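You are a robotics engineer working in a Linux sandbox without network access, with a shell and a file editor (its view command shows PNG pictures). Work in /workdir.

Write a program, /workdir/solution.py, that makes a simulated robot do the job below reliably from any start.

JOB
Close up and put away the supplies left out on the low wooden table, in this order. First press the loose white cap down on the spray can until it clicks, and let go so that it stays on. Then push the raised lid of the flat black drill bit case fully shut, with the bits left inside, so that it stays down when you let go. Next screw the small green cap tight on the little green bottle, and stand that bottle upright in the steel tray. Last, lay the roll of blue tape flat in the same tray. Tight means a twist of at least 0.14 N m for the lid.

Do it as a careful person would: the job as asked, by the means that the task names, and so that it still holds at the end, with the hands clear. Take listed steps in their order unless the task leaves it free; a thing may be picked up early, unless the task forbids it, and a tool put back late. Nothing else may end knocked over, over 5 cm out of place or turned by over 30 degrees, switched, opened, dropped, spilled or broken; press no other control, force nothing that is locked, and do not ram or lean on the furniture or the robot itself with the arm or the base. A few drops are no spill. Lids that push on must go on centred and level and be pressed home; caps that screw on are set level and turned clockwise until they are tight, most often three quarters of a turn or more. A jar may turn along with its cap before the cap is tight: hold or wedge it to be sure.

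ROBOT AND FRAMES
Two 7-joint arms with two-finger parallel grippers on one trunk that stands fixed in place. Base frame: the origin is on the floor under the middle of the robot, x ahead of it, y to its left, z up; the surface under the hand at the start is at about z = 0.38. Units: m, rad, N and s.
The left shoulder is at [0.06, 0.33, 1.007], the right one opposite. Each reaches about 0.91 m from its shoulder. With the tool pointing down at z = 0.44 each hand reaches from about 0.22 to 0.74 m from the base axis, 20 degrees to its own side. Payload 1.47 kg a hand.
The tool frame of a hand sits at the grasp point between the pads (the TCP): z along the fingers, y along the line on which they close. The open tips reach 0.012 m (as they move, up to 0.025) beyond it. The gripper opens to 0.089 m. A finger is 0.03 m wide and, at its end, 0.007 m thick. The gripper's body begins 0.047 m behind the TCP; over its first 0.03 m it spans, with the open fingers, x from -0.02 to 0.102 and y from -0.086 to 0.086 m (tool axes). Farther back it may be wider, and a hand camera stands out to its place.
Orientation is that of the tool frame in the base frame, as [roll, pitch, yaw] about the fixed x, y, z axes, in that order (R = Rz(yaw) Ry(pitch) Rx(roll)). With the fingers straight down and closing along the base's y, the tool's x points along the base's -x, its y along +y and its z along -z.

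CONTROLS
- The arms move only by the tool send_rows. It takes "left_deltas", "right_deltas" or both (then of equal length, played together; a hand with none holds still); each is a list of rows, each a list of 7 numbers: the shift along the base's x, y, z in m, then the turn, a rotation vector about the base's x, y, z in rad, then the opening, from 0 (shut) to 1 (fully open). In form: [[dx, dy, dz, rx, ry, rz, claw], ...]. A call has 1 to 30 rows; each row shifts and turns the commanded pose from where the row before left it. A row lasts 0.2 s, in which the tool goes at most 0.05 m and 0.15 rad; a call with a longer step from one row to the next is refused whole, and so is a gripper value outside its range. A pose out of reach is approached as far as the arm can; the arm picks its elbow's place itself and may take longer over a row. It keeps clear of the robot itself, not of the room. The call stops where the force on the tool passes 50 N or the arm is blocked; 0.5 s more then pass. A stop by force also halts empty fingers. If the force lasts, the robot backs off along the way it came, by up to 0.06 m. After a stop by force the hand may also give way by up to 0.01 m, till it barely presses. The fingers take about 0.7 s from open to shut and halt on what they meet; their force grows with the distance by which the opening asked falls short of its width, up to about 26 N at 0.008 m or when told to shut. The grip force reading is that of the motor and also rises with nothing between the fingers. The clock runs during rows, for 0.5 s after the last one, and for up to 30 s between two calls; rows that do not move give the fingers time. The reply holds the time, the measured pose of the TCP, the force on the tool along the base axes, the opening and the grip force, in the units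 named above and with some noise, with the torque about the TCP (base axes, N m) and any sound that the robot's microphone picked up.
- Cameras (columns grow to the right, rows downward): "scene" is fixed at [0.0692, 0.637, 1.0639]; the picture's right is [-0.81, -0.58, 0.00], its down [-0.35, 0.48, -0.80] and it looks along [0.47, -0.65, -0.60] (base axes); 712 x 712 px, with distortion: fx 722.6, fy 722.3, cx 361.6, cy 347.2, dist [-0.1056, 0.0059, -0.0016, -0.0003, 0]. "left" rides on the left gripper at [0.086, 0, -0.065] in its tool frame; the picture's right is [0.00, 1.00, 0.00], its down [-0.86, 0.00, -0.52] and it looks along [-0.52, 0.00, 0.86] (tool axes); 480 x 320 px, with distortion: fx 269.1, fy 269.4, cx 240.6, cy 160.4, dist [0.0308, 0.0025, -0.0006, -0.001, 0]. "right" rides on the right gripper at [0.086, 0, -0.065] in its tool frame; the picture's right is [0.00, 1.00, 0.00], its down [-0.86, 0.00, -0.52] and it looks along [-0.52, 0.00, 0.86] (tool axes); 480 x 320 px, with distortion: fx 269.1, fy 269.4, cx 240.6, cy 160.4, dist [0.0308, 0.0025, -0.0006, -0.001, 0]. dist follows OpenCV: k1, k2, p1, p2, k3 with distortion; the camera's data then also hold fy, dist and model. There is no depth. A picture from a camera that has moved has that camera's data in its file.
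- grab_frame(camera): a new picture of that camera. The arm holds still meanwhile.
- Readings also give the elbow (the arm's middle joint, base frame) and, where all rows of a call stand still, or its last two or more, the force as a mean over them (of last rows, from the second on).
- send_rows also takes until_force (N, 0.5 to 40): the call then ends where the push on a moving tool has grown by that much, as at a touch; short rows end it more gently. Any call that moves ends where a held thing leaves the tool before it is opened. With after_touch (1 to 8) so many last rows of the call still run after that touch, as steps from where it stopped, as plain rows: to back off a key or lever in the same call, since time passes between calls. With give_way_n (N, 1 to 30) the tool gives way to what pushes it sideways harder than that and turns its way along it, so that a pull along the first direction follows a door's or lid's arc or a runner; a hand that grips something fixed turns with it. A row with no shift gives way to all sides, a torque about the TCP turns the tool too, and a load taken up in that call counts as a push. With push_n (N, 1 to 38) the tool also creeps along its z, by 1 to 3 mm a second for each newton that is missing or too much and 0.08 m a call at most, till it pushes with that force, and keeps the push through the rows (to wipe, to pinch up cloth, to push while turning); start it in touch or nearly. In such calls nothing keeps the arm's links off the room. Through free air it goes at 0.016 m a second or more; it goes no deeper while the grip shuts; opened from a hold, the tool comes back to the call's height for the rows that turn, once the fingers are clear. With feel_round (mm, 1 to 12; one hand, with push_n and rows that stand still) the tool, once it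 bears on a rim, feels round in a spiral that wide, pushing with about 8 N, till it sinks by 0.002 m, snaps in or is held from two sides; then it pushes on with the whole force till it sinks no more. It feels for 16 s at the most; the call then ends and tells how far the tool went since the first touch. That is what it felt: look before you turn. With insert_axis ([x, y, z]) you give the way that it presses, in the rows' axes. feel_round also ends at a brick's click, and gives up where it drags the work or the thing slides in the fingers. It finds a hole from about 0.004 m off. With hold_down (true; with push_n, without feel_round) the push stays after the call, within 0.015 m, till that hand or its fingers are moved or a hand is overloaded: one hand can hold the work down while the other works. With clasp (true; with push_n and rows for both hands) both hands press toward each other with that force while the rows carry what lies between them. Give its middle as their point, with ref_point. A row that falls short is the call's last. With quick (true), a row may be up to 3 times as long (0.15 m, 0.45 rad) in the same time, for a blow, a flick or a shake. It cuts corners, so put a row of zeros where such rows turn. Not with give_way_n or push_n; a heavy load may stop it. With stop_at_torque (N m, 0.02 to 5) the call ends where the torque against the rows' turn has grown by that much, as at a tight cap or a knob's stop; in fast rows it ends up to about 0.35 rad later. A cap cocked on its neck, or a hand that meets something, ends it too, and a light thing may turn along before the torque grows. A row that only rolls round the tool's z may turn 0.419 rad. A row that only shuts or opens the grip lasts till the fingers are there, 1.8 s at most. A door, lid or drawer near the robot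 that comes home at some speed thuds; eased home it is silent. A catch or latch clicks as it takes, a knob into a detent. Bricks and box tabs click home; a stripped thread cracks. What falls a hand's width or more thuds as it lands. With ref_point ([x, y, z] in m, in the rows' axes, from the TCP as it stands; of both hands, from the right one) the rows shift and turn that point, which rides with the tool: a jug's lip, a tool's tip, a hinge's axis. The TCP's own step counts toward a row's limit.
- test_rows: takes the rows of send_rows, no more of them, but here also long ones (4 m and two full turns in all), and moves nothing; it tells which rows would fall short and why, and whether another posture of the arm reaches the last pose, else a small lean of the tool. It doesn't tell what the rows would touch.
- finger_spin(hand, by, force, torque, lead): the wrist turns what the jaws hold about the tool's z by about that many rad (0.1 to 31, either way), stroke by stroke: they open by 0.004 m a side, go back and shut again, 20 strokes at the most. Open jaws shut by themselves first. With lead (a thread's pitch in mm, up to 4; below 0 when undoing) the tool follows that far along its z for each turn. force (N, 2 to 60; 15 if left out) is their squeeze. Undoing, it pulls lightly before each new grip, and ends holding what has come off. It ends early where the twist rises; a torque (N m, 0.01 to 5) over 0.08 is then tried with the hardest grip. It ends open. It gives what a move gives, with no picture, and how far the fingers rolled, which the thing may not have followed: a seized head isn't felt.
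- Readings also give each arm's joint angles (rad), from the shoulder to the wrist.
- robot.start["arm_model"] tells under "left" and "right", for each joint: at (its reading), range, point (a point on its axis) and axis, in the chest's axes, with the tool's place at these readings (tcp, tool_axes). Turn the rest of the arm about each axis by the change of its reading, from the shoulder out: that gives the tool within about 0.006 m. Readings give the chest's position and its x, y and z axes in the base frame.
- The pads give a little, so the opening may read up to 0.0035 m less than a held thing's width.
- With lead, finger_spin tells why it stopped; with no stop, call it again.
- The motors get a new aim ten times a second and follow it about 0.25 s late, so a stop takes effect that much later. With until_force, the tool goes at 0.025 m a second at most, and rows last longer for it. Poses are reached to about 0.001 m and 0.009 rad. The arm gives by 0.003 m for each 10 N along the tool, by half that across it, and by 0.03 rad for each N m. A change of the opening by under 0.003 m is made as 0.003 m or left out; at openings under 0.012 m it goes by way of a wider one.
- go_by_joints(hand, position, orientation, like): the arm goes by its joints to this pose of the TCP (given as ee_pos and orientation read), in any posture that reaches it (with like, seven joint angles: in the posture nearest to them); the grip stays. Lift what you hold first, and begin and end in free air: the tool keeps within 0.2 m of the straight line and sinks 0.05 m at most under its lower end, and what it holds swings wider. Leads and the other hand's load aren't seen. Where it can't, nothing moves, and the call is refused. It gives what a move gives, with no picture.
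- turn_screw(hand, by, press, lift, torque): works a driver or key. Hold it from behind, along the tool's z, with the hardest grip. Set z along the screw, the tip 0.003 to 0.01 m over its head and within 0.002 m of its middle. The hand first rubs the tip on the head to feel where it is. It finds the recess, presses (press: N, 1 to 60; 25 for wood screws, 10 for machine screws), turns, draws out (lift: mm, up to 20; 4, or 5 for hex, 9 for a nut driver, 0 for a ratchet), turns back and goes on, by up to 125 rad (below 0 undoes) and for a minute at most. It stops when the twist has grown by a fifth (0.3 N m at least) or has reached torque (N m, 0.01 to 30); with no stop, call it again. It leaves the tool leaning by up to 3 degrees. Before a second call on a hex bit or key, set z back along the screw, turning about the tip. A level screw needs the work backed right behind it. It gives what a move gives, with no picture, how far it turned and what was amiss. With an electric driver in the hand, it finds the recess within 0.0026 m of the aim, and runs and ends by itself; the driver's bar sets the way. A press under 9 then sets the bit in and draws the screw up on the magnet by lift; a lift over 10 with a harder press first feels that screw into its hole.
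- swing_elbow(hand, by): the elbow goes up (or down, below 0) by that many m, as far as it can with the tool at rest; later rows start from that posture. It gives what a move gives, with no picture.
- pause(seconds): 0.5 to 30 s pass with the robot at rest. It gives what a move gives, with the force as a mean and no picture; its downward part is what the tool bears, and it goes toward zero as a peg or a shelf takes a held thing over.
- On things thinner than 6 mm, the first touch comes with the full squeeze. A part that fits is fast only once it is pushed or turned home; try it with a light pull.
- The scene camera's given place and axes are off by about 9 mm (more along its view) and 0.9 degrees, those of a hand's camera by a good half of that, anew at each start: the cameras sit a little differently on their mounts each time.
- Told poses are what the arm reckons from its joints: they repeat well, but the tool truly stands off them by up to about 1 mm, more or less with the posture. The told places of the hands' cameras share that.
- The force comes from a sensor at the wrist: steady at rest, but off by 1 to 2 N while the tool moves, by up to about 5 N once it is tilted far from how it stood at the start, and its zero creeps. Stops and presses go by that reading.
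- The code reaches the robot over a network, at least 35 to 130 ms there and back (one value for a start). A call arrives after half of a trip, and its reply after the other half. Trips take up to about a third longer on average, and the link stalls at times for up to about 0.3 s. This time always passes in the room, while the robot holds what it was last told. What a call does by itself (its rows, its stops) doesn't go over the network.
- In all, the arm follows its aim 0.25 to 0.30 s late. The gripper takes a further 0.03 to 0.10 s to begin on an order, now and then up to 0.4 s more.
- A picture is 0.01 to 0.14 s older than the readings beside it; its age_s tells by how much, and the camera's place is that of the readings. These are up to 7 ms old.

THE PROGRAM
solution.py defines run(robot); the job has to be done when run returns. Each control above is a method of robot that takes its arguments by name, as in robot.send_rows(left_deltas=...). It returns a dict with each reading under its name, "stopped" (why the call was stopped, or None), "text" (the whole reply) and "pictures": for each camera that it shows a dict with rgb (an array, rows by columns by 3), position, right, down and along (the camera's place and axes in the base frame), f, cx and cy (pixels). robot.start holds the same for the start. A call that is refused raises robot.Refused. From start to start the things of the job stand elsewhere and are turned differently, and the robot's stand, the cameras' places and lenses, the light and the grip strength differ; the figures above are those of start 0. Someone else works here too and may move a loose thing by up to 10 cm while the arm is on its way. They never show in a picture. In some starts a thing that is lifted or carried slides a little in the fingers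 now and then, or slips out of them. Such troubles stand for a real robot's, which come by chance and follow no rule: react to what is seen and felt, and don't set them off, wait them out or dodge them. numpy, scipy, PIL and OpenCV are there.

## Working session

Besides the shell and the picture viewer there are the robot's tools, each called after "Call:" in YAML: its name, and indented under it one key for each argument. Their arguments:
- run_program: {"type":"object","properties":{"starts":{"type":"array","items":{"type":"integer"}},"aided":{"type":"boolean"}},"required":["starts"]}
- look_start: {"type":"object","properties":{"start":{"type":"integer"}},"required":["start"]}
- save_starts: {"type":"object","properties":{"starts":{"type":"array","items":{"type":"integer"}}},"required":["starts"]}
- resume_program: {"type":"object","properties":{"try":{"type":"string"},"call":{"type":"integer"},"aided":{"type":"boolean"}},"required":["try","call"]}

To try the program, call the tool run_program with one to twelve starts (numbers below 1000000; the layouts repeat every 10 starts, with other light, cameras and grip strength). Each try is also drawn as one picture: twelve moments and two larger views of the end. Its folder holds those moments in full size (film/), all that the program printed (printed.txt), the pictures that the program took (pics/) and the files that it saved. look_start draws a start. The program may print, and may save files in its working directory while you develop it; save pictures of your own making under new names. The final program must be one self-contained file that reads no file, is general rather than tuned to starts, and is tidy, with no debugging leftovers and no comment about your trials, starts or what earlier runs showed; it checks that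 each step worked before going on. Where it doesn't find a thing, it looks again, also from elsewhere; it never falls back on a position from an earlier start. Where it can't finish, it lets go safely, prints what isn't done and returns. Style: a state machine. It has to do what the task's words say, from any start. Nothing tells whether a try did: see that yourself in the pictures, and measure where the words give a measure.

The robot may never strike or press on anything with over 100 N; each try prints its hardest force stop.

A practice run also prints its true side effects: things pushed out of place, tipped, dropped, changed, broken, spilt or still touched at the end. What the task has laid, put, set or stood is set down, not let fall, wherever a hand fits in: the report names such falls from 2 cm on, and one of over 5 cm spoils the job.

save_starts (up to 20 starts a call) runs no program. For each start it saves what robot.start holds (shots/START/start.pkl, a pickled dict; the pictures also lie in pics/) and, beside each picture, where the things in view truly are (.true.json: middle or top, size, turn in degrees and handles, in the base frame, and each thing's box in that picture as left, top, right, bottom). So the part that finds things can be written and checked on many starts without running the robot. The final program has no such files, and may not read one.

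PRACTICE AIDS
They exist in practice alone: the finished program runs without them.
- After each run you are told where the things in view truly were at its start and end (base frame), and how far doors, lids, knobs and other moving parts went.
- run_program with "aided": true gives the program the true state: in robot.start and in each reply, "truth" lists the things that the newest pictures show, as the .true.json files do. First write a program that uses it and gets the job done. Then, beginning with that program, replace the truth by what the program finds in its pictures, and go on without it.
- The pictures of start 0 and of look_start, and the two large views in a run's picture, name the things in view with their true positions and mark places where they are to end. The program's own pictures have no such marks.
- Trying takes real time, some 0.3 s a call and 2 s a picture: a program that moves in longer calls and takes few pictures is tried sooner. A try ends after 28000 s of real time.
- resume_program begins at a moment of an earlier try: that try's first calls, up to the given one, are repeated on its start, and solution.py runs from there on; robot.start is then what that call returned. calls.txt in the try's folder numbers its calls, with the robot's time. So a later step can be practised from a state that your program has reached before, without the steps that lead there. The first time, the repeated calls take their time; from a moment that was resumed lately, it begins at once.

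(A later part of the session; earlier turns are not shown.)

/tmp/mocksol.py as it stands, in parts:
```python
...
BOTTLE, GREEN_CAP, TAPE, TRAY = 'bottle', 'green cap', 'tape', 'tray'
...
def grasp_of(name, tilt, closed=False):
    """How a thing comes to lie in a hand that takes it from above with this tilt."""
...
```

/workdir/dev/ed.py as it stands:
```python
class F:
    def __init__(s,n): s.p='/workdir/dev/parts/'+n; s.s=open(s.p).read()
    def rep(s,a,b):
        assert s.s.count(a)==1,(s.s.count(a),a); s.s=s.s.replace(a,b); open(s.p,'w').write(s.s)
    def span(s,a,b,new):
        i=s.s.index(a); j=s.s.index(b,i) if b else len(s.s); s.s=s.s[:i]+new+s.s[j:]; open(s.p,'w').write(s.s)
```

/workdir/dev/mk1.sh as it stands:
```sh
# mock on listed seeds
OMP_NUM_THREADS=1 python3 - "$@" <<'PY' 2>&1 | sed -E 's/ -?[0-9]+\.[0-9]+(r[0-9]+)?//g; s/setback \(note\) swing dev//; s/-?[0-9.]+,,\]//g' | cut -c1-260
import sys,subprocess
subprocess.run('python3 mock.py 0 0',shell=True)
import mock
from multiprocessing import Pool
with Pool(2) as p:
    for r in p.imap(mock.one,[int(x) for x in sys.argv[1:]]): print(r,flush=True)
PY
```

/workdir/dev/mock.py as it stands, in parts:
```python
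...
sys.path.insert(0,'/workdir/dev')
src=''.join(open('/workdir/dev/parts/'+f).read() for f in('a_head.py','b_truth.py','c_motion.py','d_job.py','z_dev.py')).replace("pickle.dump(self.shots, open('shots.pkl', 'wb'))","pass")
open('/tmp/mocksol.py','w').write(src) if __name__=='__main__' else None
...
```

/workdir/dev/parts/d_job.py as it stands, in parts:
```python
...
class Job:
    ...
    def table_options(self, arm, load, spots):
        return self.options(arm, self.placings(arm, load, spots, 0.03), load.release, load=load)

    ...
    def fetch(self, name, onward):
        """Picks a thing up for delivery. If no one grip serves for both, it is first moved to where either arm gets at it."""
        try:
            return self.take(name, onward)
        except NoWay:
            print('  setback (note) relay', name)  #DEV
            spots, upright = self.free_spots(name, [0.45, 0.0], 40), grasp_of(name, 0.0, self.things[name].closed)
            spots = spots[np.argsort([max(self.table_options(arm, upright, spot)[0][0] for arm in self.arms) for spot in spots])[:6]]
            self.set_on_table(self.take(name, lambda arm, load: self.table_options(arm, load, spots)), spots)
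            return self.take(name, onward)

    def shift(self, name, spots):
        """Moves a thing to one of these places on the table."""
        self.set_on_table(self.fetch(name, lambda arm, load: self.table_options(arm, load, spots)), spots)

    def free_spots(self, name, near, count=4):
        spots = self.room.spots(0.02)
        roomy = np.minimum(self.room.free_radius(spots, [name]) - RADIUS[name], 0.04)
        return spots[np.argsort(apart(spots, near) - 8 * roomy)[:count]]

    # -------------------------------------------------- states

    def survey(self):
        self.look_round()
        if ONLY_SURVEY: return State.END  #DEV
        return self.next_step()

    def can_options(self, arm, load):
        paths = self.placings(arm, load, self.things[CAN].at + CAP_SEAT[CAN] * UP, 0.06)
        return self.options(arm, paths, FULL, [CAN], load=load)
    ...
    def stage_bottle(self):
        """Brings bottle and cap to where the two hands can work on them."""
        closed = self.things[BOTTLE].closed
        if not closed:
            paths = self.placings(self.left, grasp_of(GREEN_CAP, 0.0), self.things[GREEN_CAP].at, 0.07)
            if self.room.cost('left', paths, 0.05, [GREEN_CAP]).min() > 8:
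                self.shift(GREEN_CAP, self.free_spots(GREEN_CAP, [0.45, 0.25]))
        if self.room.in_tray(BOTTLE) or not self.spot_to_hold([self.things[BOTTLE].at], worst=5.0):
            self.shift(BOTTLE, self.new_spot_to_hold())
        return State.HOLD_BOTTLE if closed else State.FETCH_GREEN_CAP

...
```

```bash
cd /workdir/dev; python3 - <<'E'
from ed import F
f=F('d_job.py')
f.rep("""            spots, upright = self.free_spots(name, [0.45, 0.0], 40), grasp_of(name, 0.0, self.things[name].closed)
            spots = spots[np.argsort([max(self.table_options(arm, upright, spot)[0][0] for arm in self.arms) for spot in spots])[:6]]
""","""            spots = self.easy_spots(name, self.arms)
""")
f.rep("""    # -------------------------------------------------- states
""","""    def easy_spots(self, name, arms):
        \"\"\"Free places at which each of these arms can take a thing from straight above.\"\"\"
        spots = self.free_spots(name, np.mean([arm.home for arm in arms], 0), 60)
        load = grasp_of(name, 0.0, self.things[name].closed)
        return spots[np.argsort([max(self.table_options(arm, load, spot)[0][0] for arm in arms) for spot in spots])[:6]]

    # -------------------------------------------------- states
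""")
f.rep("self.shift(GREEN_CAP, self.free_spots(GREEN_CAP, [0.45, 0.25]))","self.shift(GREEN_CAP, self.easy_spots(GREEN_CAP, [self.left]))")
E
timeout 500 sh mk1.sh 1048 1125 1126 1136 123 27 2>&1 | cut -c1-200 | grep -v "^ " | head; grep -v "^    [lr] \|take up\|BYJ\|grasp\|in hand" /tmp/mock1048.txt | sed -n '/^stage bottle/,/recover/p' | head -24 | cut -c1-160
```

```text
1048 case=[56, -24] FAIL t=204 scoot=21@100 arms=9000 calls=122 cpu=6  setback (note) unwind green cap | setback: no clear way to the green cap | setback (note) unwind green cap | setback: no clear wa
recover
Traceback (most recent call last):
mock.Refused: too many


1125 case=[56, -24] FAIL t=207 scoot=20@100 arms=9000 calls=125 cpu=6  setback (note) unwind green cap | setback: no clear way to the green cap | setback (note) unwind green cap | setback: no clear wa
recover
Traceback (most recent call last):
mock.Refused: too many
stage bottle
    try left cost 3.10 [ 0.6147  0.0022  0.4111 -0.45    0.3   ]
    try left cost 0.57 [ 0.561  -0.0222  0.4111 -0.45    0.3   ]
    truth green cap [np.float64(0.5663302426952772), np.float64(-0.025027230739927093), np.float64(0.418010181943684)] tilt 0
    lowered True height -0.0
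    hold [ 0.5111 -0.1082  0.38    0.007   0.96  ] cost 2.20 rank 2 [ 0.2  0.6  0.4  2.4 -2.3  0.7 -0.4]
    hold [ 0.5278 -0.1192  0.38   -0.0266  0.96  ] cost 2.26 rank 4 [ 0.5  0.6  0.1  2.3 -2.3  0.6 -0.3]
    hold [ 0.5111 -0.1082  0.38    0.082   0.96  ] cost 2.26 rank 5 [ 0.2  0.6  0.4  2.4 -2.5  0.7 -0.4]
    try right cost 2.86 [ 0.7456 -0.2064  0.5197 -0.15    0.3   ]
    try right cost 0.97 [ 0.5058 -0.1074  0.5198 -0.15    0.3   ]
    truth bottle [np.float64(0.5118209322987365), np.float64(-0.10836358197625387), np.float64(0.4740907150896019)] tilt 0
    lowered True height 0.0
fetch green cap
  setback (note) unwind green cap
  setback: no clear way to the green cap
recover
stage bottle
    try right cost 2.51 [ 0.5663 -0.0253  0.4085 -1.5     0.    ]
    try right cost 0.94 [ 0.5658 -0.0245  0.4085 -1.5     0.    ]
    lowered True height -0.0
    hold [ 0.5124 -0.1086  0.38    0.0051  0.96  ] cost 2.24 rank 1 [ 0.2  0.6  0.4  2.4 -2.3  0.7 -0.4]
    hold [ 0.5124 -0.1086  0.38    0.0801  0.96  ] cost 2.30 rank 3 [ 0.2  0.6  0.4  2.4 -2.5  0.7 -0.4]
fetch green cap
  setback (note) unwind green cap
```

```bash
cd /workdir/dev; ls; cat build.sh; wc -l parts/*; sh mk1.sh 1136 123 27 2>&1 | grep case=
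```

```text
__pycache__
build.sh
ds.py
ed.py
emu.py
geo.py
hold_map.py
kin.py
lay.py
lib.py
log.sh
mk.sh
mk1.sh
mock.py
mont.py
parts
rp.py
see.sh
showhold.py
stats.py
sum.sh
t1.py
t10.py
t11.py
t12.py
t13.py
t14.py
t15.py
t16.py
t17.py
t18.py
t2.py
t20.py
t21.py
t22.py
t23.py
t24.py
t25.py
t26.py
t3.py
t4.py
t5.py
t6.py
t7.py
t8.py
t9.py
v0.py
v1.py
v10.py
v11.py
v12.py
v13.py
v14.py
v15.py
v16.py
v17.py
v18.py
v19.py
v2.py
v20.py
v21.py
v22.py
v23.py
v24.py
v25.py
v26.py
v27.py
v3.py
v4.py
v5.py
v6.py
v7.py
v8.py
v9.py
vs.py
wd.py
cd /workdir/dev/parts
V="b_camera.py b_shapes.py b_vision.py"
if [ "$1" = truth ]; then cat a_head.py b_truth.py c_motion.py d_job.py z_dev.py > /workdir/solution.py
elif [ "$1" = final ]; then cat a_head.py $V c_motion.py d_job.py | grep -v '#DEV' > /workdir/solution.py
else cat a_head.py $V c_motion.py d_job.py z_dev.py > /workdir/solution.py; fi
python3 -m py_compile /workdir/solution.py
[ "$1" = final ] || sed -i 's/^def run(robot):/def run(robot):\n    import sys; sys.stdout=open("log.txt","w",buffering=1)/' /workdir/solution.py
[ "$2" = survey ] && sed -i 's/^ONLY_SURVEY = False/ONLY_SURVEY = True/' /workdir/solution.py
true
   100 parts/a_head.py
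   147 parts/b_camera.py
   179 parts/b_shapes.py
    58 parts/b_truth.py
   191 parts/b_vision.py
   466 parts/c_motion.py
   761 parts/d_job.py
    27 parts/z_dev.py
    50 parts/z_mix.py
    20 parts/z_shift.py
  1999 total
1136 case=[51, 11] DONE t=342 scoot=153@156 arms=21 calls=206 cpu=16  setback (note) unwind bottle | setback (note) relay bottle
123 case=[51, 11] DONE t=298 scoot=113@151 arms=55 calls=184 cpu=24  
27 case=[51, 11] DONE t=349 scoot=142@128 arms=68 calls=207 cpu=17  setback (note) unwind tape | setback (note) relay tape
```

```bash
cd /workdir/dev; sh build.sh final; sed -n 1,330p ../solution.py
```

```text
"""Closes up the supplies on the low table and puts them away, as a state machine.

A hand's pose is [x, y, z, yaw, tilt]: yaw is the heading that points away from the hand's
camera, and tilt swings the fingers from straight down toward that heading. The fingers
always close along a level line, so a thing that is held stays upright at any yaw.
"""
import collections
import enum
import itertools
from dataclasses import dataclass, field, replace

import cv2
import numpy as np
from scipy.spatial.transform import Rotation

TABLE, TABLE_DEPTH, WALL_GAP = 0.38, 0.43, 0.01
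UP = np.array([0.0, 0.0, 1.0])
FULL = 0.0888
SHOULDER = {'left': np.array([0.06, 0.33, 1.007]), 'right': np.array([0.06, -0.33, 1.007])}
OUTWARD = {'left': 1.0, 'right': -1.0}

CAN, WHITE_CAP, CASE = 'spray can', 'white cap', 'drill bit case'
BOTTLE, GREEN_CAP, TAPE, TRAY = 'bottle', 'green cap', 'tape', 'tray'
RADIUS = {CAN: 0.033, WHITE_CAP: 0.033, BOTTLE: 0.022, GREEN_CAP: 0.014, TAPE: 0.031}
HEIGHT = {CAN: 0.179, WHITE_CAP: 0.051, BOTTLE: 0.128, GREEN_CAP: 0.016, TAPE: 0.019}
CAP_SEAT = {CAN: 0.147, BOTTLE: 0.118}
NECK, COLLAR, BOTTLE_SHOULDER = 0.011, 0.1105, 0.105
# The height on a thing's axis at which the pads take it, and how far past the TCP that point lies.
GRASP = {WHITE_CAP: (0.038, 0.0), BOTTLE: (0.115, 0.018), GREEN_CAP: (0.0105, 0.018), TAPE: (0.011, 0.014)}
CASE_SIZE = (0.028, 0.06, 0.02)
TRAY_FLOOR, TRAY_RIM = (0.071, 0.046, 0.004), (0.08, 0.055, 0.025)


class Setback(Exception):
    """A step did not work out; the job goes on from a fresh look."""


class NoWay(Setback):
    """No arm can get to where it is needed."""


@dataclass
class Thing:
    """Where a thing is: the middle of its foot, its turn, and the way its own top points."""
    name: str
    at: np.ndarray
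    yaw: float = 0.0
    axis: np.ndarray = field(default_factory=UP.copy)
    lid: float = 0.0
    closed: bool = False
    squeeze: float = 1.0


def unit(v):
    return v / (np.linalg.norm(v, axis=-1, keepdims=True) + 1e-12)


def wrap(angle):
    return (angle + np.pi) % (2 * np.pi) - np.pi


def heading(yaw):
    return np.stack([np.cos(yaw), np.sin(yaw), np.zeros_like(yaw)], -1)


def turned(yaw):
    return Rotation.from_euler('z', yaw).as_matrix()


def apart(a, b):
    return np.linalg.norm(np.asarray(a)[..., :2] - np.asarray(b)[..., :2], axis=-1)


def grid(*values):
    return np.array(list(itertools.product(*values)), float)


def pose_of(point, yaw, tilt):
    yaw, tilt, _ = np.broadcast_arrays(yaw, tilt, np.asarray(point)[..., 0])
    return np.concatenate([np.broadcast_to(point, yaw.shape + (3,)), yaw[..., None], tilt[..., None]], -1)


def moved(pose, shift=(0, 0, 0), up=0.0, yaw=0.0, tilt=0.0):
    return pose + pose_of(np.asarray(shift) + up * UP, yaw, tilt)


def tool_axes(pose):
    ahead, tilt = heading(pose[..., 3]), pose[..., 4, None]
    x = -np.cos(tilt) * ahead - np.sin(tilt) * UP
    z = np.sin(tilt) * ahead - np.cos(tilt) * UP
    return np.stack([x, np.cross(z, x), z], -1)


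def drawn_back(pose, distance):
    return moved(pose, -distance * tool_axes(pose)[..., 2])


def tip_length(width):
    """How far the fingertips reach past the TCP at this opening."""
    return np.sqrt(0.055 ** 2 - (width / 2 - 0.0089) ** 2) - 0.030


# ---------------------------------------------------------------- cameras

EDGE, FINE, COARSE = 0.03, 0.7, 2.0
TINTS = np.float32([[1 / 3, 1 / 3, 1 / 3], [-0.5, 1, -0.5], [-1, 0, 1]])


class View:
    """A hand camera's picture. `mount` says how far that camera truly sits from its told place.

    `tints` holds brightness, greenness and blueness, `edges` the doubled direction of each edge,
    `clear` the pixels that the fingers leave free, and `burnt` those where glare leaves nothing to see.
    """

    def __init__(self, picture, mount, fingers, load=None):
        self.lens = np.array([[picture['f'], 0, picture['cx']], [0, picture['fy'], picture['cy']], [0, 0, 1]])
        self.told = np.array(picture['position']), np.array([picture[k] for k in ('right', 'down', 'along')]).T
        self.mount, self.sway, self.load = mount, np.zeros(6), load
        rgb, inside = (cv2.undistort(image.astype(np.float32), self.lens, np.array(picture['dist']))
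                       for image in (picture['rgb'], np.ones(picture['rgb'].shape[:2])))
        self.tints = np.log(cv2.GaussianBlur(rgb, (0, 0), 0.7) + 12) @ TINTS.T
        self.clear = cv2.erode(np.float32(inside > 0.99), np.ones((5, 5)), borderValue=0)
        self.burnt = cv2.erode(np.float32(rgb.min(-1) > 232), np.ones((5, 5)))
        for corners in fingers:
            self.hide(self.clear, corners, 0.0)
        gx, gy = (cv2.Sobel(self.tints, -1, *order, scale=1 / 8) for order in ((1, 0), (0, 1)))
        edges = np.stack([gx * gx - gy * gy, 2 * gx * gy], -1).sum(2) / ((gx * gx + gy * gy).sum(2)[..., None] + EDGE ** 2)
        self.edges = {blur: cv2.GaussianBlur(edges, (0, 0), blur) for blur in (FINE, COARSE)}

    @property
    def eye(self):
        return self.told[0] + self.told[1] @ (self.mount + self.sway)[:3]

    @property
    def axes(self):
        return self.told[1] @ Rotation.from_rotvec((self.mount + self.sway)[3:]).as_matrix()

    def project(self, points):
        scaled = (points - self.eye.astype(points.dtype)) @ (self.axes @ self.lens.T).astype(points.dtype)
        return np.float32(scaled[..., :2] / np.maximum(scaled[..., 2:], 0.01))

    def hide(self, mask, corners, value):
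        """Marks what a convex body with these corners covers."""
        corners = corners[(corners - self.eye) @ self.axes[:, 2] > 0.01]
        if len(corners):
            hull = cv2.convexHull(np.int32(self.project(corners)))
            cv2.fillConvexPoly(mask, hull, value)
            cv2.polylines(mask, [hull], True, value, 4)

    def shift_on_table(self, points):
        """How the points seen on the table move (x, y) with each of the six errors of the camera's place."""
        rays = points - self.eye
        moves = np.concatenate([np.broadcast_to(self.axes.T, (len(rays), 3, 3)), np.cross(self.axes.T, rays[:, None])], 1)
        return np.swapaxes(moves - moves[..., 2:] * (rays / rays[:, 2:])[:, None], 1, 2)[:, :2]


def sample(image, pixels):
    """The picture's values at pixels (an array of any shape); zero outside it."""
    flat = pixels.reshape(-1, 2)
    rows = np.pad(flat, ((0, 1024 - len(flat) % 1024), (0, 0))).reshape(-1, 1024, 2)
    values = cv2.remap(image, rows, None, cv2.INTER_LINEAR)
    return values.reshape(-1, *image.shape[2:])[:len(flat)].reshape(pixels.shape[:-1] + image.shape[2:])


def table_map(step):
    """Points on the plane of the table top, all over the arms' reach."""
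    x, y = np.meshgrid(np.arange(0.1, 0.9, step), np.arange(-0.7, 0.7, step))
    return np.stack([x, y, np.full_like(x, TABLE)], -1).astype(np.float32)


def wall_line(views):
    """The heading and the distance of the wall: it looks bluer than the table that stands against it."""
    offsets, best = np.arange(0.35, 0.95, 0.003), (0.0, None)
    for yaw in np.arange(-1.4, 1.4, 0.01):
        points = np.float32(grid(offsets, np.linspace(-0.6, 0.6, 61), [TABLE]) @ turned(yaw).T).reshape(len(offsets), -1, 3)
        fit = 0.0
        for view in views:
            pixels = view.project(points)
            blue, clear = sample(view.tints, pixels)[..., 2], sample(view.clear, pixels)
            step = 2 * (blue[5:-3] - blue[3:-5]) + blue[8:] - blue[:-8]
            fit = fit + np.sum(np.tanh(step / 0.4) * clear[8:] * clear[:-8], 1)
        best = max(best, (fit.max(), (yaw, offsets[fit.argmax() + 4] + WALL_GAP)), key=lambda item: item[0])
    return best[1] if best[0] > 8 * len(views) else None


def grain_matches(views, wall, reach):
    """Patches of the table top that two views both show: (views, place, shift, how sharply it is told)."""
    step, half = 0.00125, 14
    points, maps = table_map(step), []
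    for view in views:
        pixels = view.project(points)
        grey = sample(view.tints, pixels)[..., 0]
        detail = cv2.GaussianBlur(grey, (0, 0), 1.0) - cv2.GaussianBlur(grey, (0, 0), 3.5)
        detail /= np.sqrt(cv2.GaussianBlur(detail ** 2, (0, 0), 4.0) + 0.01 ** 2)
        usable = (sample(view.clear, pixels) > 0.9) & (apart(points, view.eye) < 1.3 * (view.eye[2] - TABLE))
        usable &= np.abs(points @ heading(wall[0]) - wall[1] + TABLE_DEPTH / 2) < TABLE_DEPTH / 2 + 0.01
        maps.append((detail, cv2.erode(np.uint8(usable), np.ones((2 * half + 7,) * 2), borderValue=0)))
    matches, wide = [], half + reach
    for (a, (first, in_first)), (b, (second, in_second)) in itertools.combinations(enumerate(maps), 2):
        for i, j in wide + 20 * np.argwhere((in_first & in_second)[wide:-wide:20, wide:-wide:20]):
            fit = cv2.matchTemplate(second[i - wide:i + wide, j - wide:j + wide],
                                    first[i - half:i + half, j - half:j + half], cv2.TM_CCOEFF_NORMED)
            row, column = np.unravel_index(fit[1:-1, 1:-1].argmax(), (2 * reach - 1,) * 2)
            top = fit[row:row + 3, column:column + 3]
            cross = (top[0, 2] + top[2, 0] - top[0, 0] - top[2, 2]) / 4
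            bend = [[-np.diff(top[1], 2)[0], cross], [cross, -np.diff(top[:, 1], 2)[0]]]
            if top[1, 1] > 0.6 and top.argmax() == 4 and np.linalg.det(bend) > 0:
                fine = np.linalg.solve(bend, [top[1, 2] - top[1, 0], top[2, 1] - top[0, 1]]) / 2
                shift = step * (np.array([column, row]) + 1 - reach + np.clip(fine, -1, 1))
                matches.append((a, b, points[i, j], shift, np.linalg.cholesky(bend).T / (step * np.sqrt(1.05 - top[1, 1]))))
    return [np.array(column) for column in zip(*matches)]


def calibrate(views, wall):
    """Corrects the cameras' mounts so that the grain of the table top falls together in all views."""
    count = len(views)
    shared = np.kron([[a.mount is b.mount for b in views] for a in views], np.diag([0.003 ** 2] * 3 + [0.006 ** 2] * 3))
    spread = shared + np.kron(np.eye(count), np.diag([0.0004 ** 2] * 3 + [0.0006 ** 2] * 3))
    for reach, scales in ((16, (12, 8, 5, 3, 2, 1, 1)), (5, (2, 1, 0.5, 0.5)), (3, (0.5, 0.5))):
        matches = grain_matches(views, wall, reach)
        if not matches:
            return
        first, second, places, shifts, sharpness = matches
        slopes = np.zeros((len(places), 2, count, 6))
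        for k, view in enumerate(views):
            slopes[:, :, k] = (1.0 * (first == k) - (second == k))[:, None, None] * view.shift_on_table(places)
        slopes = sharpness @ slopes.reshape(len(places), 2, -1)
        errors = np.concatenate([view.mount + view.sway for view in views])
        wanted = (sharpness @ shifts[..., None])[..., 0] + slopes @ errors
        for scale in scales:
            weights = 1 / (1 + np.sum((wanted - slopes @ errors) ** 2, 1) / scale ** 2) ** 2
            weighed = (slopes * weights[:, None, None]).reshape(-1, 6 * count).T / scale ** 2
            errors = np.linalg.solve(weighed @ slopes.reshape(-1, 6 * count) + np.linalg.inv(spread), weighed @ wanted.ravel())
        for view, mount, error in zip(views, (shared @ np.linalg.solve(spread, errors)).reshape(-1, 6), errors.reshape(-1, 6)):
            view.mount[:], view.sway = mount, error - mount


def finger_corners(position, axes, width):
    """The corners of two boxes round each finger, in the base frame."""
    tip, pad = tip_length(width), width / 2
    boxes = [grid([-0.017, 0.017], [pad - 0.002, pad + 0.011], [tip + 0.002, tip - 0.06]),
             grid([-0.02, 0.02], [pad - 0.002, pad + 0.03], [tip - 0.032, tip - 0.07])]
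    return [position + (box * [1, side, 1]) @ axes.T for box in boxes for side in (-1, 1)]


# ---------------------------------------------------------------- shapes

# A paint says how a surface differs from wood in brightness, greenness and blueness.
PLAIN, DARK, LIGHT, GREEN, BLUE = np.float32([[0, 0, 0], [-1, 0, 0], [0.5, 0, 0], [0, 1, 0], [0, 0, 1]])
RING = heading(np.arange(32) * np.pi / 16)
CEILING = 2.0


def lathe(paint, *rings):
    return np.concatenate([radius * RING + height * UP for radius, height in rings]), paint


def slab(paint, x, y, corner, *heights):
    rim = corner * RING + np.sign(RING + 0.01 * np.roll(RING, -8, 0)) * [x - corner, y - corner, 0]
    return np.concatenate([rim + height * UP for height in heights]), paint


def white_cap_shape(cap, foot=0.0):
    """The rounded edge of its top tells how high a lifted cap is, but is too soft to tell how far off it stands."""
    top = (0.0293, foot + 0.051)
    edge = [lathe(PLAIN, top)] if cap.at[2] > TABLE + 0.01 else []
    return [lathe(PLAIN, (0.0328, foot), (0.0317, foot + 0.048), top), *edge]


def green_cap_shape(_, foot=0.0):
    return [lathe(GREEN, (0.0136, foot), (0.0136, foot + 0.0155)), lathe(GREEN, (0.0136, foot + 0.0155))]


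def tape_shape(_):
    return [lathe(BLUE, (0.031, 0.0), (0.031, 0.019)), lathe(BLUE, (0.031, 0.019)), lathe(BLUE, (0.0183, 0.019))]


def can_shape(can):
    body = [lathe(PLAIN, (0.032, 0.0), (0.032, 0.133)), lathe(BLUE, (0.032, 0.133), (0.032, 0.147))]
    dome = [lathe(PLAIN, (0.032, 0.147), (0.0125, 0.166)), lathe(PLAIN, (0.013, 0.167)),
            lathe(PLAIN, (0.008, 0.167), (0.008, 0.177))]
    return body + (white_cap_shape(can, 0.147) if can.closed else dome)


def bottle_shape(bottle):
    body = [lathe(GREEN, (0.021, 0.0), (0.021, 0.0285)), lathe(DARK / 2, (0.021, 0.0285), (0.021, 0.0755)),
            lathe(GREEN, (0.021, 0.0755), (0.021, 0.086), (0.012, 0.11)), lathe(GREEN, (0.0135, 0.1115))]
    neck = [lathe(GREEN, (0.0105, 0.1115), (0.0105, 0.128)), lathe(GREEN + DARK, (0.0095, 0.128))]
    return body + (green_cap_shape(bottle, 0.1155) if bottle.closed else neck)


def case_shape(case):
    hinge, swing = np.multiply(CASE_SIZE, [1, 0, 1]), Rotation.from_euler('y', case.lid)
    tab = grid([-0.0355, -0.027], [-0.0145, 0.0145], [0.021, 0.024])
    lid, _ = slab(DARK, 0.027, 0.059, 0.002, 0.02, 0.025)
    return [slab(DARK, 0.0275, 0.059, 0.002, 0.0, 0.0195)] + [(hinge + swing.apply(part - hinge), DARK) for part in (tab, lid)]


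def tray_shape(_):
    return [slab(LIGHT, 0.0805, 0.0555, 0.0215, 0.0235), slab(DARK / 2, 0.0775, 0.0525, 0.0185, 0.0235)]


SHAPES = {CAN: can_shape, BOTTLE: bottle_shape, CASE: case_shape, TRAY: tray_shape, TAPE: tape_shape,
          GREEN_CAP: green_cap_shape, WHITE_CAP: white_cap_shape}


def parts_of(thing):
    """The thing as convex parts (corners, paint) in the base frame, from the bottom up."""
    turn = Rotation.align_vectors(thing.axis, UP)[0].as_matrix() @ turned(thing.yaw) * [1, thing.squeeze, 1]
    return [(thing.at + corners @ turn.T, paint) for corners, paint in SHAPES[thing.name](thing)]


def outline(view, parts, count):
    """About so many points on the edges that these parts show in a view: places, normals, steps in paint, spacing."""
    hulls = []
    for corners, _ in parts:
        pixels = view.project(corners)
        order = cv2.convexHull(pixels, returnPoints=False)[:, 0]
        order = np.append(order, order[0])
        sides = np.diff(pixels[order], axis=0)
        way = np.append(0.0, np.cumsum(np.linalg.norm(sides, axis=1)))
        hulls.append((corners[order], pixels[order[:-1]], unit(sides[:, ::-1] * [1, -1]), way))
    spacing, rows = 0.6 * sum(way[-1] for *_, way in hulls) / count + 1e-3, []
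    for k, (corners, _, normals, way) in enumerate(hulls):
        at = np.arange(spacing / 2, way[-1], spacing)
        rows.append(np.column_stack([*(np.interp(at, way, column) for column in corners.T),
                                     normals[np.searchsorted(way, at) - 1], np.full(len(at), k)]))
    rows = np.concatenate(rows)
    points, normals, own = rows[:, :3], rows[:, 3:5], rows[:, 5].astype(int)
```

```bash
cd /workdir/dev; sed -n 330,620p ../solution.py
```

```text
    points, normals, own = rows[:, :3], rows[:, 3:5], rows[:, 5].astype(int)
    pixels, beyond = view.project(points), np.zeros((len(rows), 3))
    shown = np.ones(len(rows), bool)
    for k, (_, corners, sides, _) in enumerate(hulls):
        on, past = ((p @ sides.T - np.sum(corners * sides, 1)).max(1) for p in (pixels, pixels + 2 * normals))
        shown &= (own >= k) | (on > 0.5)
        beyond[(own != k) & (past < 0)] = parts[k][1]
    steps = np.array([paint for _, paint in parts])[own] - beyond
    return np.float32(points[shown]), np.float32(normals[shown]), np.float32(steps[shown]), spacing


class Matcher:
    """Fits the shape of one thing to the edges in some views, leaving out what other things hide."""

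    def __init__(self, views, others, held=False):
        self.views, self.depths = views, []
        parts = sorted((corners for other in others for corners, _ in parts_of(other)), key=lambda c: c[:, 2].max())
        for view in views:
            depth = np.full_like(view.clear, CEILING)
            for corners in parts:
                view.hide(depth, corners, CEILING - corners[:, 2].max() - 0.01)
            for corners, _ in parts_of(view.load) if view.load and not held else ():
                view.hide(depth, corners, 0.0)
            self.depths.append(depth * view.clear * (1 - view.burnt))

    def fits(self, thing, shifts, blur, count):
        """For each view: how much of the shifted thing's outline is borne out, how much could be, and its spacing."""
        parts, shifts = parts_of(thing), np.float32(shifts)[:, None]
        for view, depth in zip(self.views, self.depths):
            points, normals, steps, spacing = outline(view, parts, count)
            pixels = view.project(points + shifts)
            shown = sample(depth, pixels) + points[:, 2] > CEILING
            if shown.any():
                x, y = normals.T
                edges = sample(view.edges[blur], pixels)
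                fits = edges[..., 0] * (x * x - y * y) + edges[..., 1] * 2 * x * y
                painted, weights = steps.any(1), np.linalg.norm(steps, axis=1)
                inner, outer = (sample(view.tints, pixels[:, painted] + side * (1 + blur) * normals[painted]) for side in (-1, 1))
                fits[:, painted] += weights[painted] * np.tanh(np.einsum('spc,pc->sp', inner - outer, unit(steps[painted])) / 0.4)
                yield np.sum(fits * shown, 1), shown @ (1 + weights), spacing

    def scores(self, thing, shifts, blur, count):
        """How well the thing fits (at most 1) when shifted by each of these."""
        fit, most = np.zeros(len(shifts)), 0.2 * count * np.sqrt(len(self.views))
        for borne_out, shown, _ in self.fits(thing, shifts, blur, count):
            fit, most = fit + borne_out, most + shown
        return fit / most

    def guesses(self, variants, places, step, count):
        """The best few of these variants of a thing, each at its own one of these places."""
        rows, tiles = [np.zeros((0, 5))], np.floor(places[:, :2] / (24 * step)) @ [1, 1000]
        for variant, tile in itertools.product(range(len(variants)), np.unique(tiles)):
            near = places[tiles == tile]
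            scores = self.scores(replace(variants[variant], at=near.mean(0)), near - near.mean(0), COARSE, 40)
            rows.append(np.column_stack([scores, near, np.full(len(near), variant)]))
        rows, found = np.concatenate(rows), []
        while len(rows) and len(found) < count:
            best = rows[rows[:, 0].argmax()]
            found.append(replace(variants[int(best[4])], at=best[1:4]))
            rows = rows[(apart(rows[:, 1:], best[1:]) > 1.5 * step) | (np.abs(rows[:, 4] - best[4]) > 1)]
        return found

    def refined(self, thing, freedom, blurs=(3.0, 2.0, 1.5, 1.0, 0.8, 0.8)):
        """Draws the thing onto the nearest edges. Each row of `freedom` is a likely shift and turn of it."""
        done, offsets = np.zeros(len(freedom)), np.arange(-9, 9.1, 0.5, dtype=np.float32)
        for blur in blurs:
            parts, square, pull = parts_of(thing), np.eye(len(freedom)), -done
            for view, depth in zip(self.views, self.depths):
                points, normals, steps, _ = outline(view, parts, 160)
                pixels = view.project(points)
                line = pixels[:, None] + offsets[:, None] * normals[:, None]
                tints = sample(view.tints, line)
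                fall = tints[:, :-2] - tints[:, 2:]
                size = np.linalg.norm(fall, axis=-1)
                peaks = (size >= np.roll(size, 1, 1)) & (size > np.roll(size, -1, 1))
                peaks &= sample(depth, line[:, 1:-1]) + points[:, 2:] > CEILING
                agrees = np.einsum('ptc,pc->pt', unit(fall), steps)
                likely = peaks * size ** 2 / (size ** 2 + 4 * EDGE ** 2) * np.exp(agrees - offsets[1:-1] ** 2 / (2 * blur ** 2))
                likely /= likely.sum(1, keepdims=True) + 0.1
                moves = 0.01 * (freedom[:, None, :3] + np.cross(freedom[:, None, 3:], points - thing.at))
                slopes = np.sum((view.project(points + moves) - view.project(np.float64(points))) * normals, -1) / 0.01
                square = square + 0.2 * (slopes * likely.sum(1)) @ slopes.T
                pull = pull + 0.2 * slopes @ (likely @ offsets[1:-1])
            change = 1.3 * np.linalg.solve(square, pull)
            done, (shift, turn) = done + change, np.split(change @ freedom, 2)
            thing = replace(thing, at=thing.at + shift, yaw=thing.yaw + turn[2], axis=Rotation.from_rotvec(turn).apply(thing.axis))
        return thing

    def score(self, thing):
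        return self.scores(thing, np.zeros((1, 3)), FINE, 160)[0]

    def evidence(self, thing):
        """The length of edge that speaks for the thing, less what speaks against it."""
        return sum(spacing * (fit[0] - 0.35 * most[0]) for fit, most, spacing in self.fits(thing, np.zeros((1, 3)), FINE, 240))


# ---------------------------------------------------------------- sight

# What a fit has to score where the thing was last seen. Elsewhere it needs STRANGE more;
# a thing that has been missed though it stayed put is hard to make out, and needs FAINT less.
LEAST_SCORE = {TRAY: 0.42, CAN: 0.27, BOTTLE: 0.36, CASE: 0.44, TAPE: 0.48, GREEN_CAP: 0.42, WHITE_CAP: 0.3}
STRANGE, FAINT = 0.07, 0.1
BODY_OF = {WHITE_CAP: CAN, GREEN_CAP: BOTTLE}
LID_ANGLES = (0.0, 0.25, 0.6, 1.0, 1.4, 1.75, 2.05)
SLIDING = np.diag([0.01, 0.01, 0, 0, 0, 0.1])[[0, 1, 5]]


def states_of(thing):
    """The thing open and closed, as far as it can be either."""
    if thing.name == CASE:
        return [replace(thing, lid=lid, closed=lid == 0) for lid in LID_ANGLES]
    return [replace(thing, closed=closed) for closed in ((False, True) if thing.name in CAP_SEAT else (False,))]


def held_as_seen(view, pivot, resting):
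    """The load of a view as it truly lies, or None.

    While it rests on the table its height is known. Once it is lifted it slides up or down
    between the pads far more easily than forth or back, and only the bottle is long enough to swing.
    """
    held, matcher = view.load, Matcher([view], [], held=True)
    ahead, across, _ = turned(held.yaw).T
    long = held.name == BOTTLE
    spread = [0.002, 0.002, 0.0] if resting else [0.0015 if long else 0.0002, 0.0005, 0.004]
    freedom = np.vstack([np.pad(np.diag(spread) @ [ahead, across, UP], ((0, 0), (0, 3))),
                         0.02 * (long and not resting) * np.append(np.cross(across, held.at - pivot), across)])
    slides = grid(np.arange(-0.008, 0.0081, 0.002), [0.0] if resting else np.arange(-0.02, 0.0141, 0.002)) @ [ahead, UP]

    def doubt(slide):
        return (10 if long or resting else 30) * np.abs(slide @ ahead) + 2 * np.abs(slide @ UP)

    likely = np.argsort(doubt(slides) - matcher.scores(held, slides, COARSE, 80))[:5]
    fits = [matcher.refined(replace(held, at=held.at + slide), freedom) for slide in [0.0, *slides[likely]]]
    best = max(fits, key=lambda fit: matcher.score(fit) - doubt(fit.at - held.at))
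    return best if matcher.score(best) > 0.2 else None


class Sight:
    """Takes pictures with the hands' cameras and keeps what the room knows up to date."""

    def __init__(self, robot, room):
        self.robot, self.room, self.things = robot, room, room.things
        self.mounts = {side: np.zeros(6) for side in SHOULDER}
        self.missed, self.faint, self.suspects = set(), set(), {}

    def look(self, arm, resting=False):
        """A new view from this hand. If it holds something, that is measured again too."""
        reply = self.robot.grab_frame(camera=arm.side)
        fingers = finger_corners(arm.pose[:3], arm.axes, arm.read('opening'))
        view = View(reply['pictures'][arm.side], self.mounts[arm.side], fingers, arm.load and arm.load.held(arm))
        if arm.load:
            self.inspect_load(arm, view, resting)
        return view

    def find_wall(self, views):
        self.room.wall = wall_line(views)
        if not self.room.wall:
            raise Setback('the back edge of the table is not to be seen')

    def places(self, middle, reach, step):
        """Points of the table top round a middle."""
        offsets = np.arange(-(reach // step), reach // step + 1) * step
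        places = grid(middle[0] + offsets, middle[1] + offsets, [TABLE])
        depth = self.room.wall[1] - places @ heading(self.room.wall[0])
        return places[(apart(places, middle) < reach) & (depth > 0) & (depth < TABLE_DEPTH + 0.02) & (places[:, 0] > 0.18)]

    def locate(self, name, views, middle, reach, was=None):
        """The best fit of a thing within reach of a place, and by how much it scores over the least.

        With `was`, the thing is taken to be turned much like that.
        """
        matcher = Matcher(views, [thing for thing in self.things.values() if thing.name not in (name, TRAY)])
        distance = min(view.eye[2] for view in views) - TABLE - HEIGHT.get(name, 0) / 2
        step = (0.017 if name in (CASE, TRAY) else 0.014) * max(distance, 0.08)
        yaws = {TRAY: np.arange(20) * np.pi / 20, CASE: np.arange(24) * np.pi / 12}.get(name, [0.0])
        if was and len(yaws) > 1:
            yaws = was.yaw + np.array([-0.1, 0.0, 0.1])
        states = states_of(Thing(name, np.zeros(3)))[::5 if name == CASE else 1]
        places = self.places(middle, reach, step)
        if name != TRAY and TRAY in self.things:
            places = places[self.room.free_radius(places, [name, TRAY]) > 0]
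            places[:, 2] += TRAY_FLOOR[2] * self.room.over_tray(places)
        guesses = matcher.guesses([replace(state, yaw=yaw) for state in states for yaw in yaws], places, step, 3 if was else 6)
        guesses += [was] if was else []
        if not guesses:
            return None, -1.0
        freedom = SLIDING[:3 if len(yaws) > 1 else 2]
        best = max((matcher.refined(guess, freedom) for guess in guesses), key=matcher.score)
        flips = (0.0, np.pi) if name == CASE else (0.0,)
        fits = [matcher.refined(replace(state, yaw=wrap(state.yaw + flip)), freedom) for flip in flips for state in states_of(best)]
        best = max(fits, key=matcher.evidence)
        return best, matcher.score(best) - LEAST_SCORE[name] + (FAINT * (name in self.faint) if was else -STRANGE)

    def note(self, thing):
        """Keeps where a thing is. The tray, alike either way round, keeps the nearer turn; a cap lying about is not on."""
        if thing.name == TRAY and TRAY in self.things:
            thing.yaw = self.things[TRAY].yaw + wrap(2 * (thing.yaw - self.things[TRAY].yaw)) / 2
        self.things[thing.name] = thing
        for cap, body in BODY_OF.items():
            if cap in self.things and body in self.things:
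                self.things[body].closed = False

    def accept(self, name, thing, margin):
        """Keeps a new fit of a known thing if it is good enough. Returns whether it was."""
        if margin < 0:
            self.missed.add(name)
            return False
        if name in self.missed and apart(thing.at, self.things[name].at) < 0.004:
            self.faint.add(name)
        self.missed.discard(name)
        self.note(thing)
        return True

    def confirm(self, name, view, within=0.006):
        """Whether a thing is still where it was, give or take a little; its place is made more exact."""
        was = self.things[name]
        thing, margin = self.locate(name, [view], was.at, within + 0.002, was)
        return apart(thing.at, was.at) < within and self.accept(name, replace(was, at=thing.at, yaw=thing.yaw), margin)

    def find(self, name, views, anywhere=False, expected=False):
        """Looks for a thing where it was and then all round there. Returns whether it was found.

        A thing is expected where the hand has just left it; there a faint likeness will do.
        """
        was = self.things[name]
        thing, margin = self.locate(name, views, was.at, 0.012, was)
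        fits = [(thing, margin + FAINT * expected)]
        if anywhere or margin < STRANGE + FAINT * (name in self.faint):
            fits.append(self.locate(name, views, was.at, 0.15))
        return self.accept(name, *max(fits, key=lambda fit: fit[1]))

    def survey(self, views):
        """Finds everything on the table anew. A cap that is nowhere else has to be seen on its can or bottle.

        A faint likeness will do for a thing that was known, or was suspected in other views, at the same place.
        """
        first = not self.room.footprints
        if first:
            calibrate(views, self.room.wall)
            self.room.wall = wall_line(views) or self.room.wall
        before, self.suspects, missing = {**self.suspects, **self.things}, {}, []
        for name in set(self.things) - {TRAY}:
            del self.things[name]
        for name in LEAST_SCORE:
            capped = name in BODY_OF and getattr(self.things.get(BODY_OF[name]), 'closed', False)
            thing, margin = self.locate(name, views, (0.45, 0.0), 0.65)
            again = thing and name in before and apart(thing.at, before[name].at) < 0.005
            if margin > (0.15 if capped else -STRANGE - FAINT if again else 0.0):
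                self.note(thing)
            elif not capped:
                missing.append(name)
                self.suspects.update({name: thing} if thing else {})
        if missing:
            raise Setback(f'the {missing[0]} is not to be seen')
        if first:
            self.room.footprints = [thing.at for thing in self.things.values()]
            self.room.bolts = self.bolts(views)

    def bolts(self, views):
        """Stretches along a long wall of the tray (both ends, in its frame) where small parts break up the straight edges."""
        tray, along = self.things[TRAY], np.arange(-0.048, 0.0481, 0.002)
        local = np.array([[grid(along, [side * y], [0.012]) for y in (0.042, 0.024)] for side in (-1, 1)])
        rough, seen = 0.0, 1e-6
        for view in views:
            pixels = view.project(tray.at + local @ turned(tray.yaw).T)
            grey, clear = sample(view.tints, pixels)[..., 0], sample(view.clear, pixels).min(-1, keepdims=True)
            rough, seen = rough + clear * np.tanh(np.abs(np.gradient(grey, axis=-1)) / 0.1), seen + clear
        excess = cv2.blur(-np.diff(rough / seen, axis=1)[:, 0], (7, 1))
        side = np.clip(excess, 0, None).sum(1).argmax()
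        found = np.pad(excess[side] > max(0.5 * excess.max(), 0.1), 1)
        return local[side, 0, np.flatnonzero(np.diff(found)).reshape(-1, 2) - [0, 1]]

    def inspect_load(self, arm, view, resting):
        """Measures how the load lies in the hand."""
        held = held_as_seen(view, arm.pose[:3], resting)
        if held:
            arm.load.foot = (held.at - arm.pose[:3]) @ arm.axes
            if abs((held.axis - view.load.axis) @ heading(held.yaw)) > 0.035:
                arm.load.level = arm.pose[4] + np.arcsin(held.axis @ heading(held.yaw))
            view.load = held


# ---------------------------------------------------------------- room and reach

def hand_spheres(width):
    """The hand as spheres [x, y, z, radius] in its tool frame."""
    tip, pad = tip_length(width), width / 2
    half = [(x, pad + 0.0035, tip - z, 0.004) for x in (-0.011, 0, 0.011) for z in (0.004, 0.013, 0.022)]
    half += [(x, pad + 0.007, tip - z, 0.008) for x in (-0.007, 0.007) for z in (0.034, 0.047)]
    knuckle = 0.043 + 0.35 * width
    half += [(0, (pad + knuckle) / 2, tip - 0.056, 0.014), (0, knuckle, tip - 0.064, 0.015),
```

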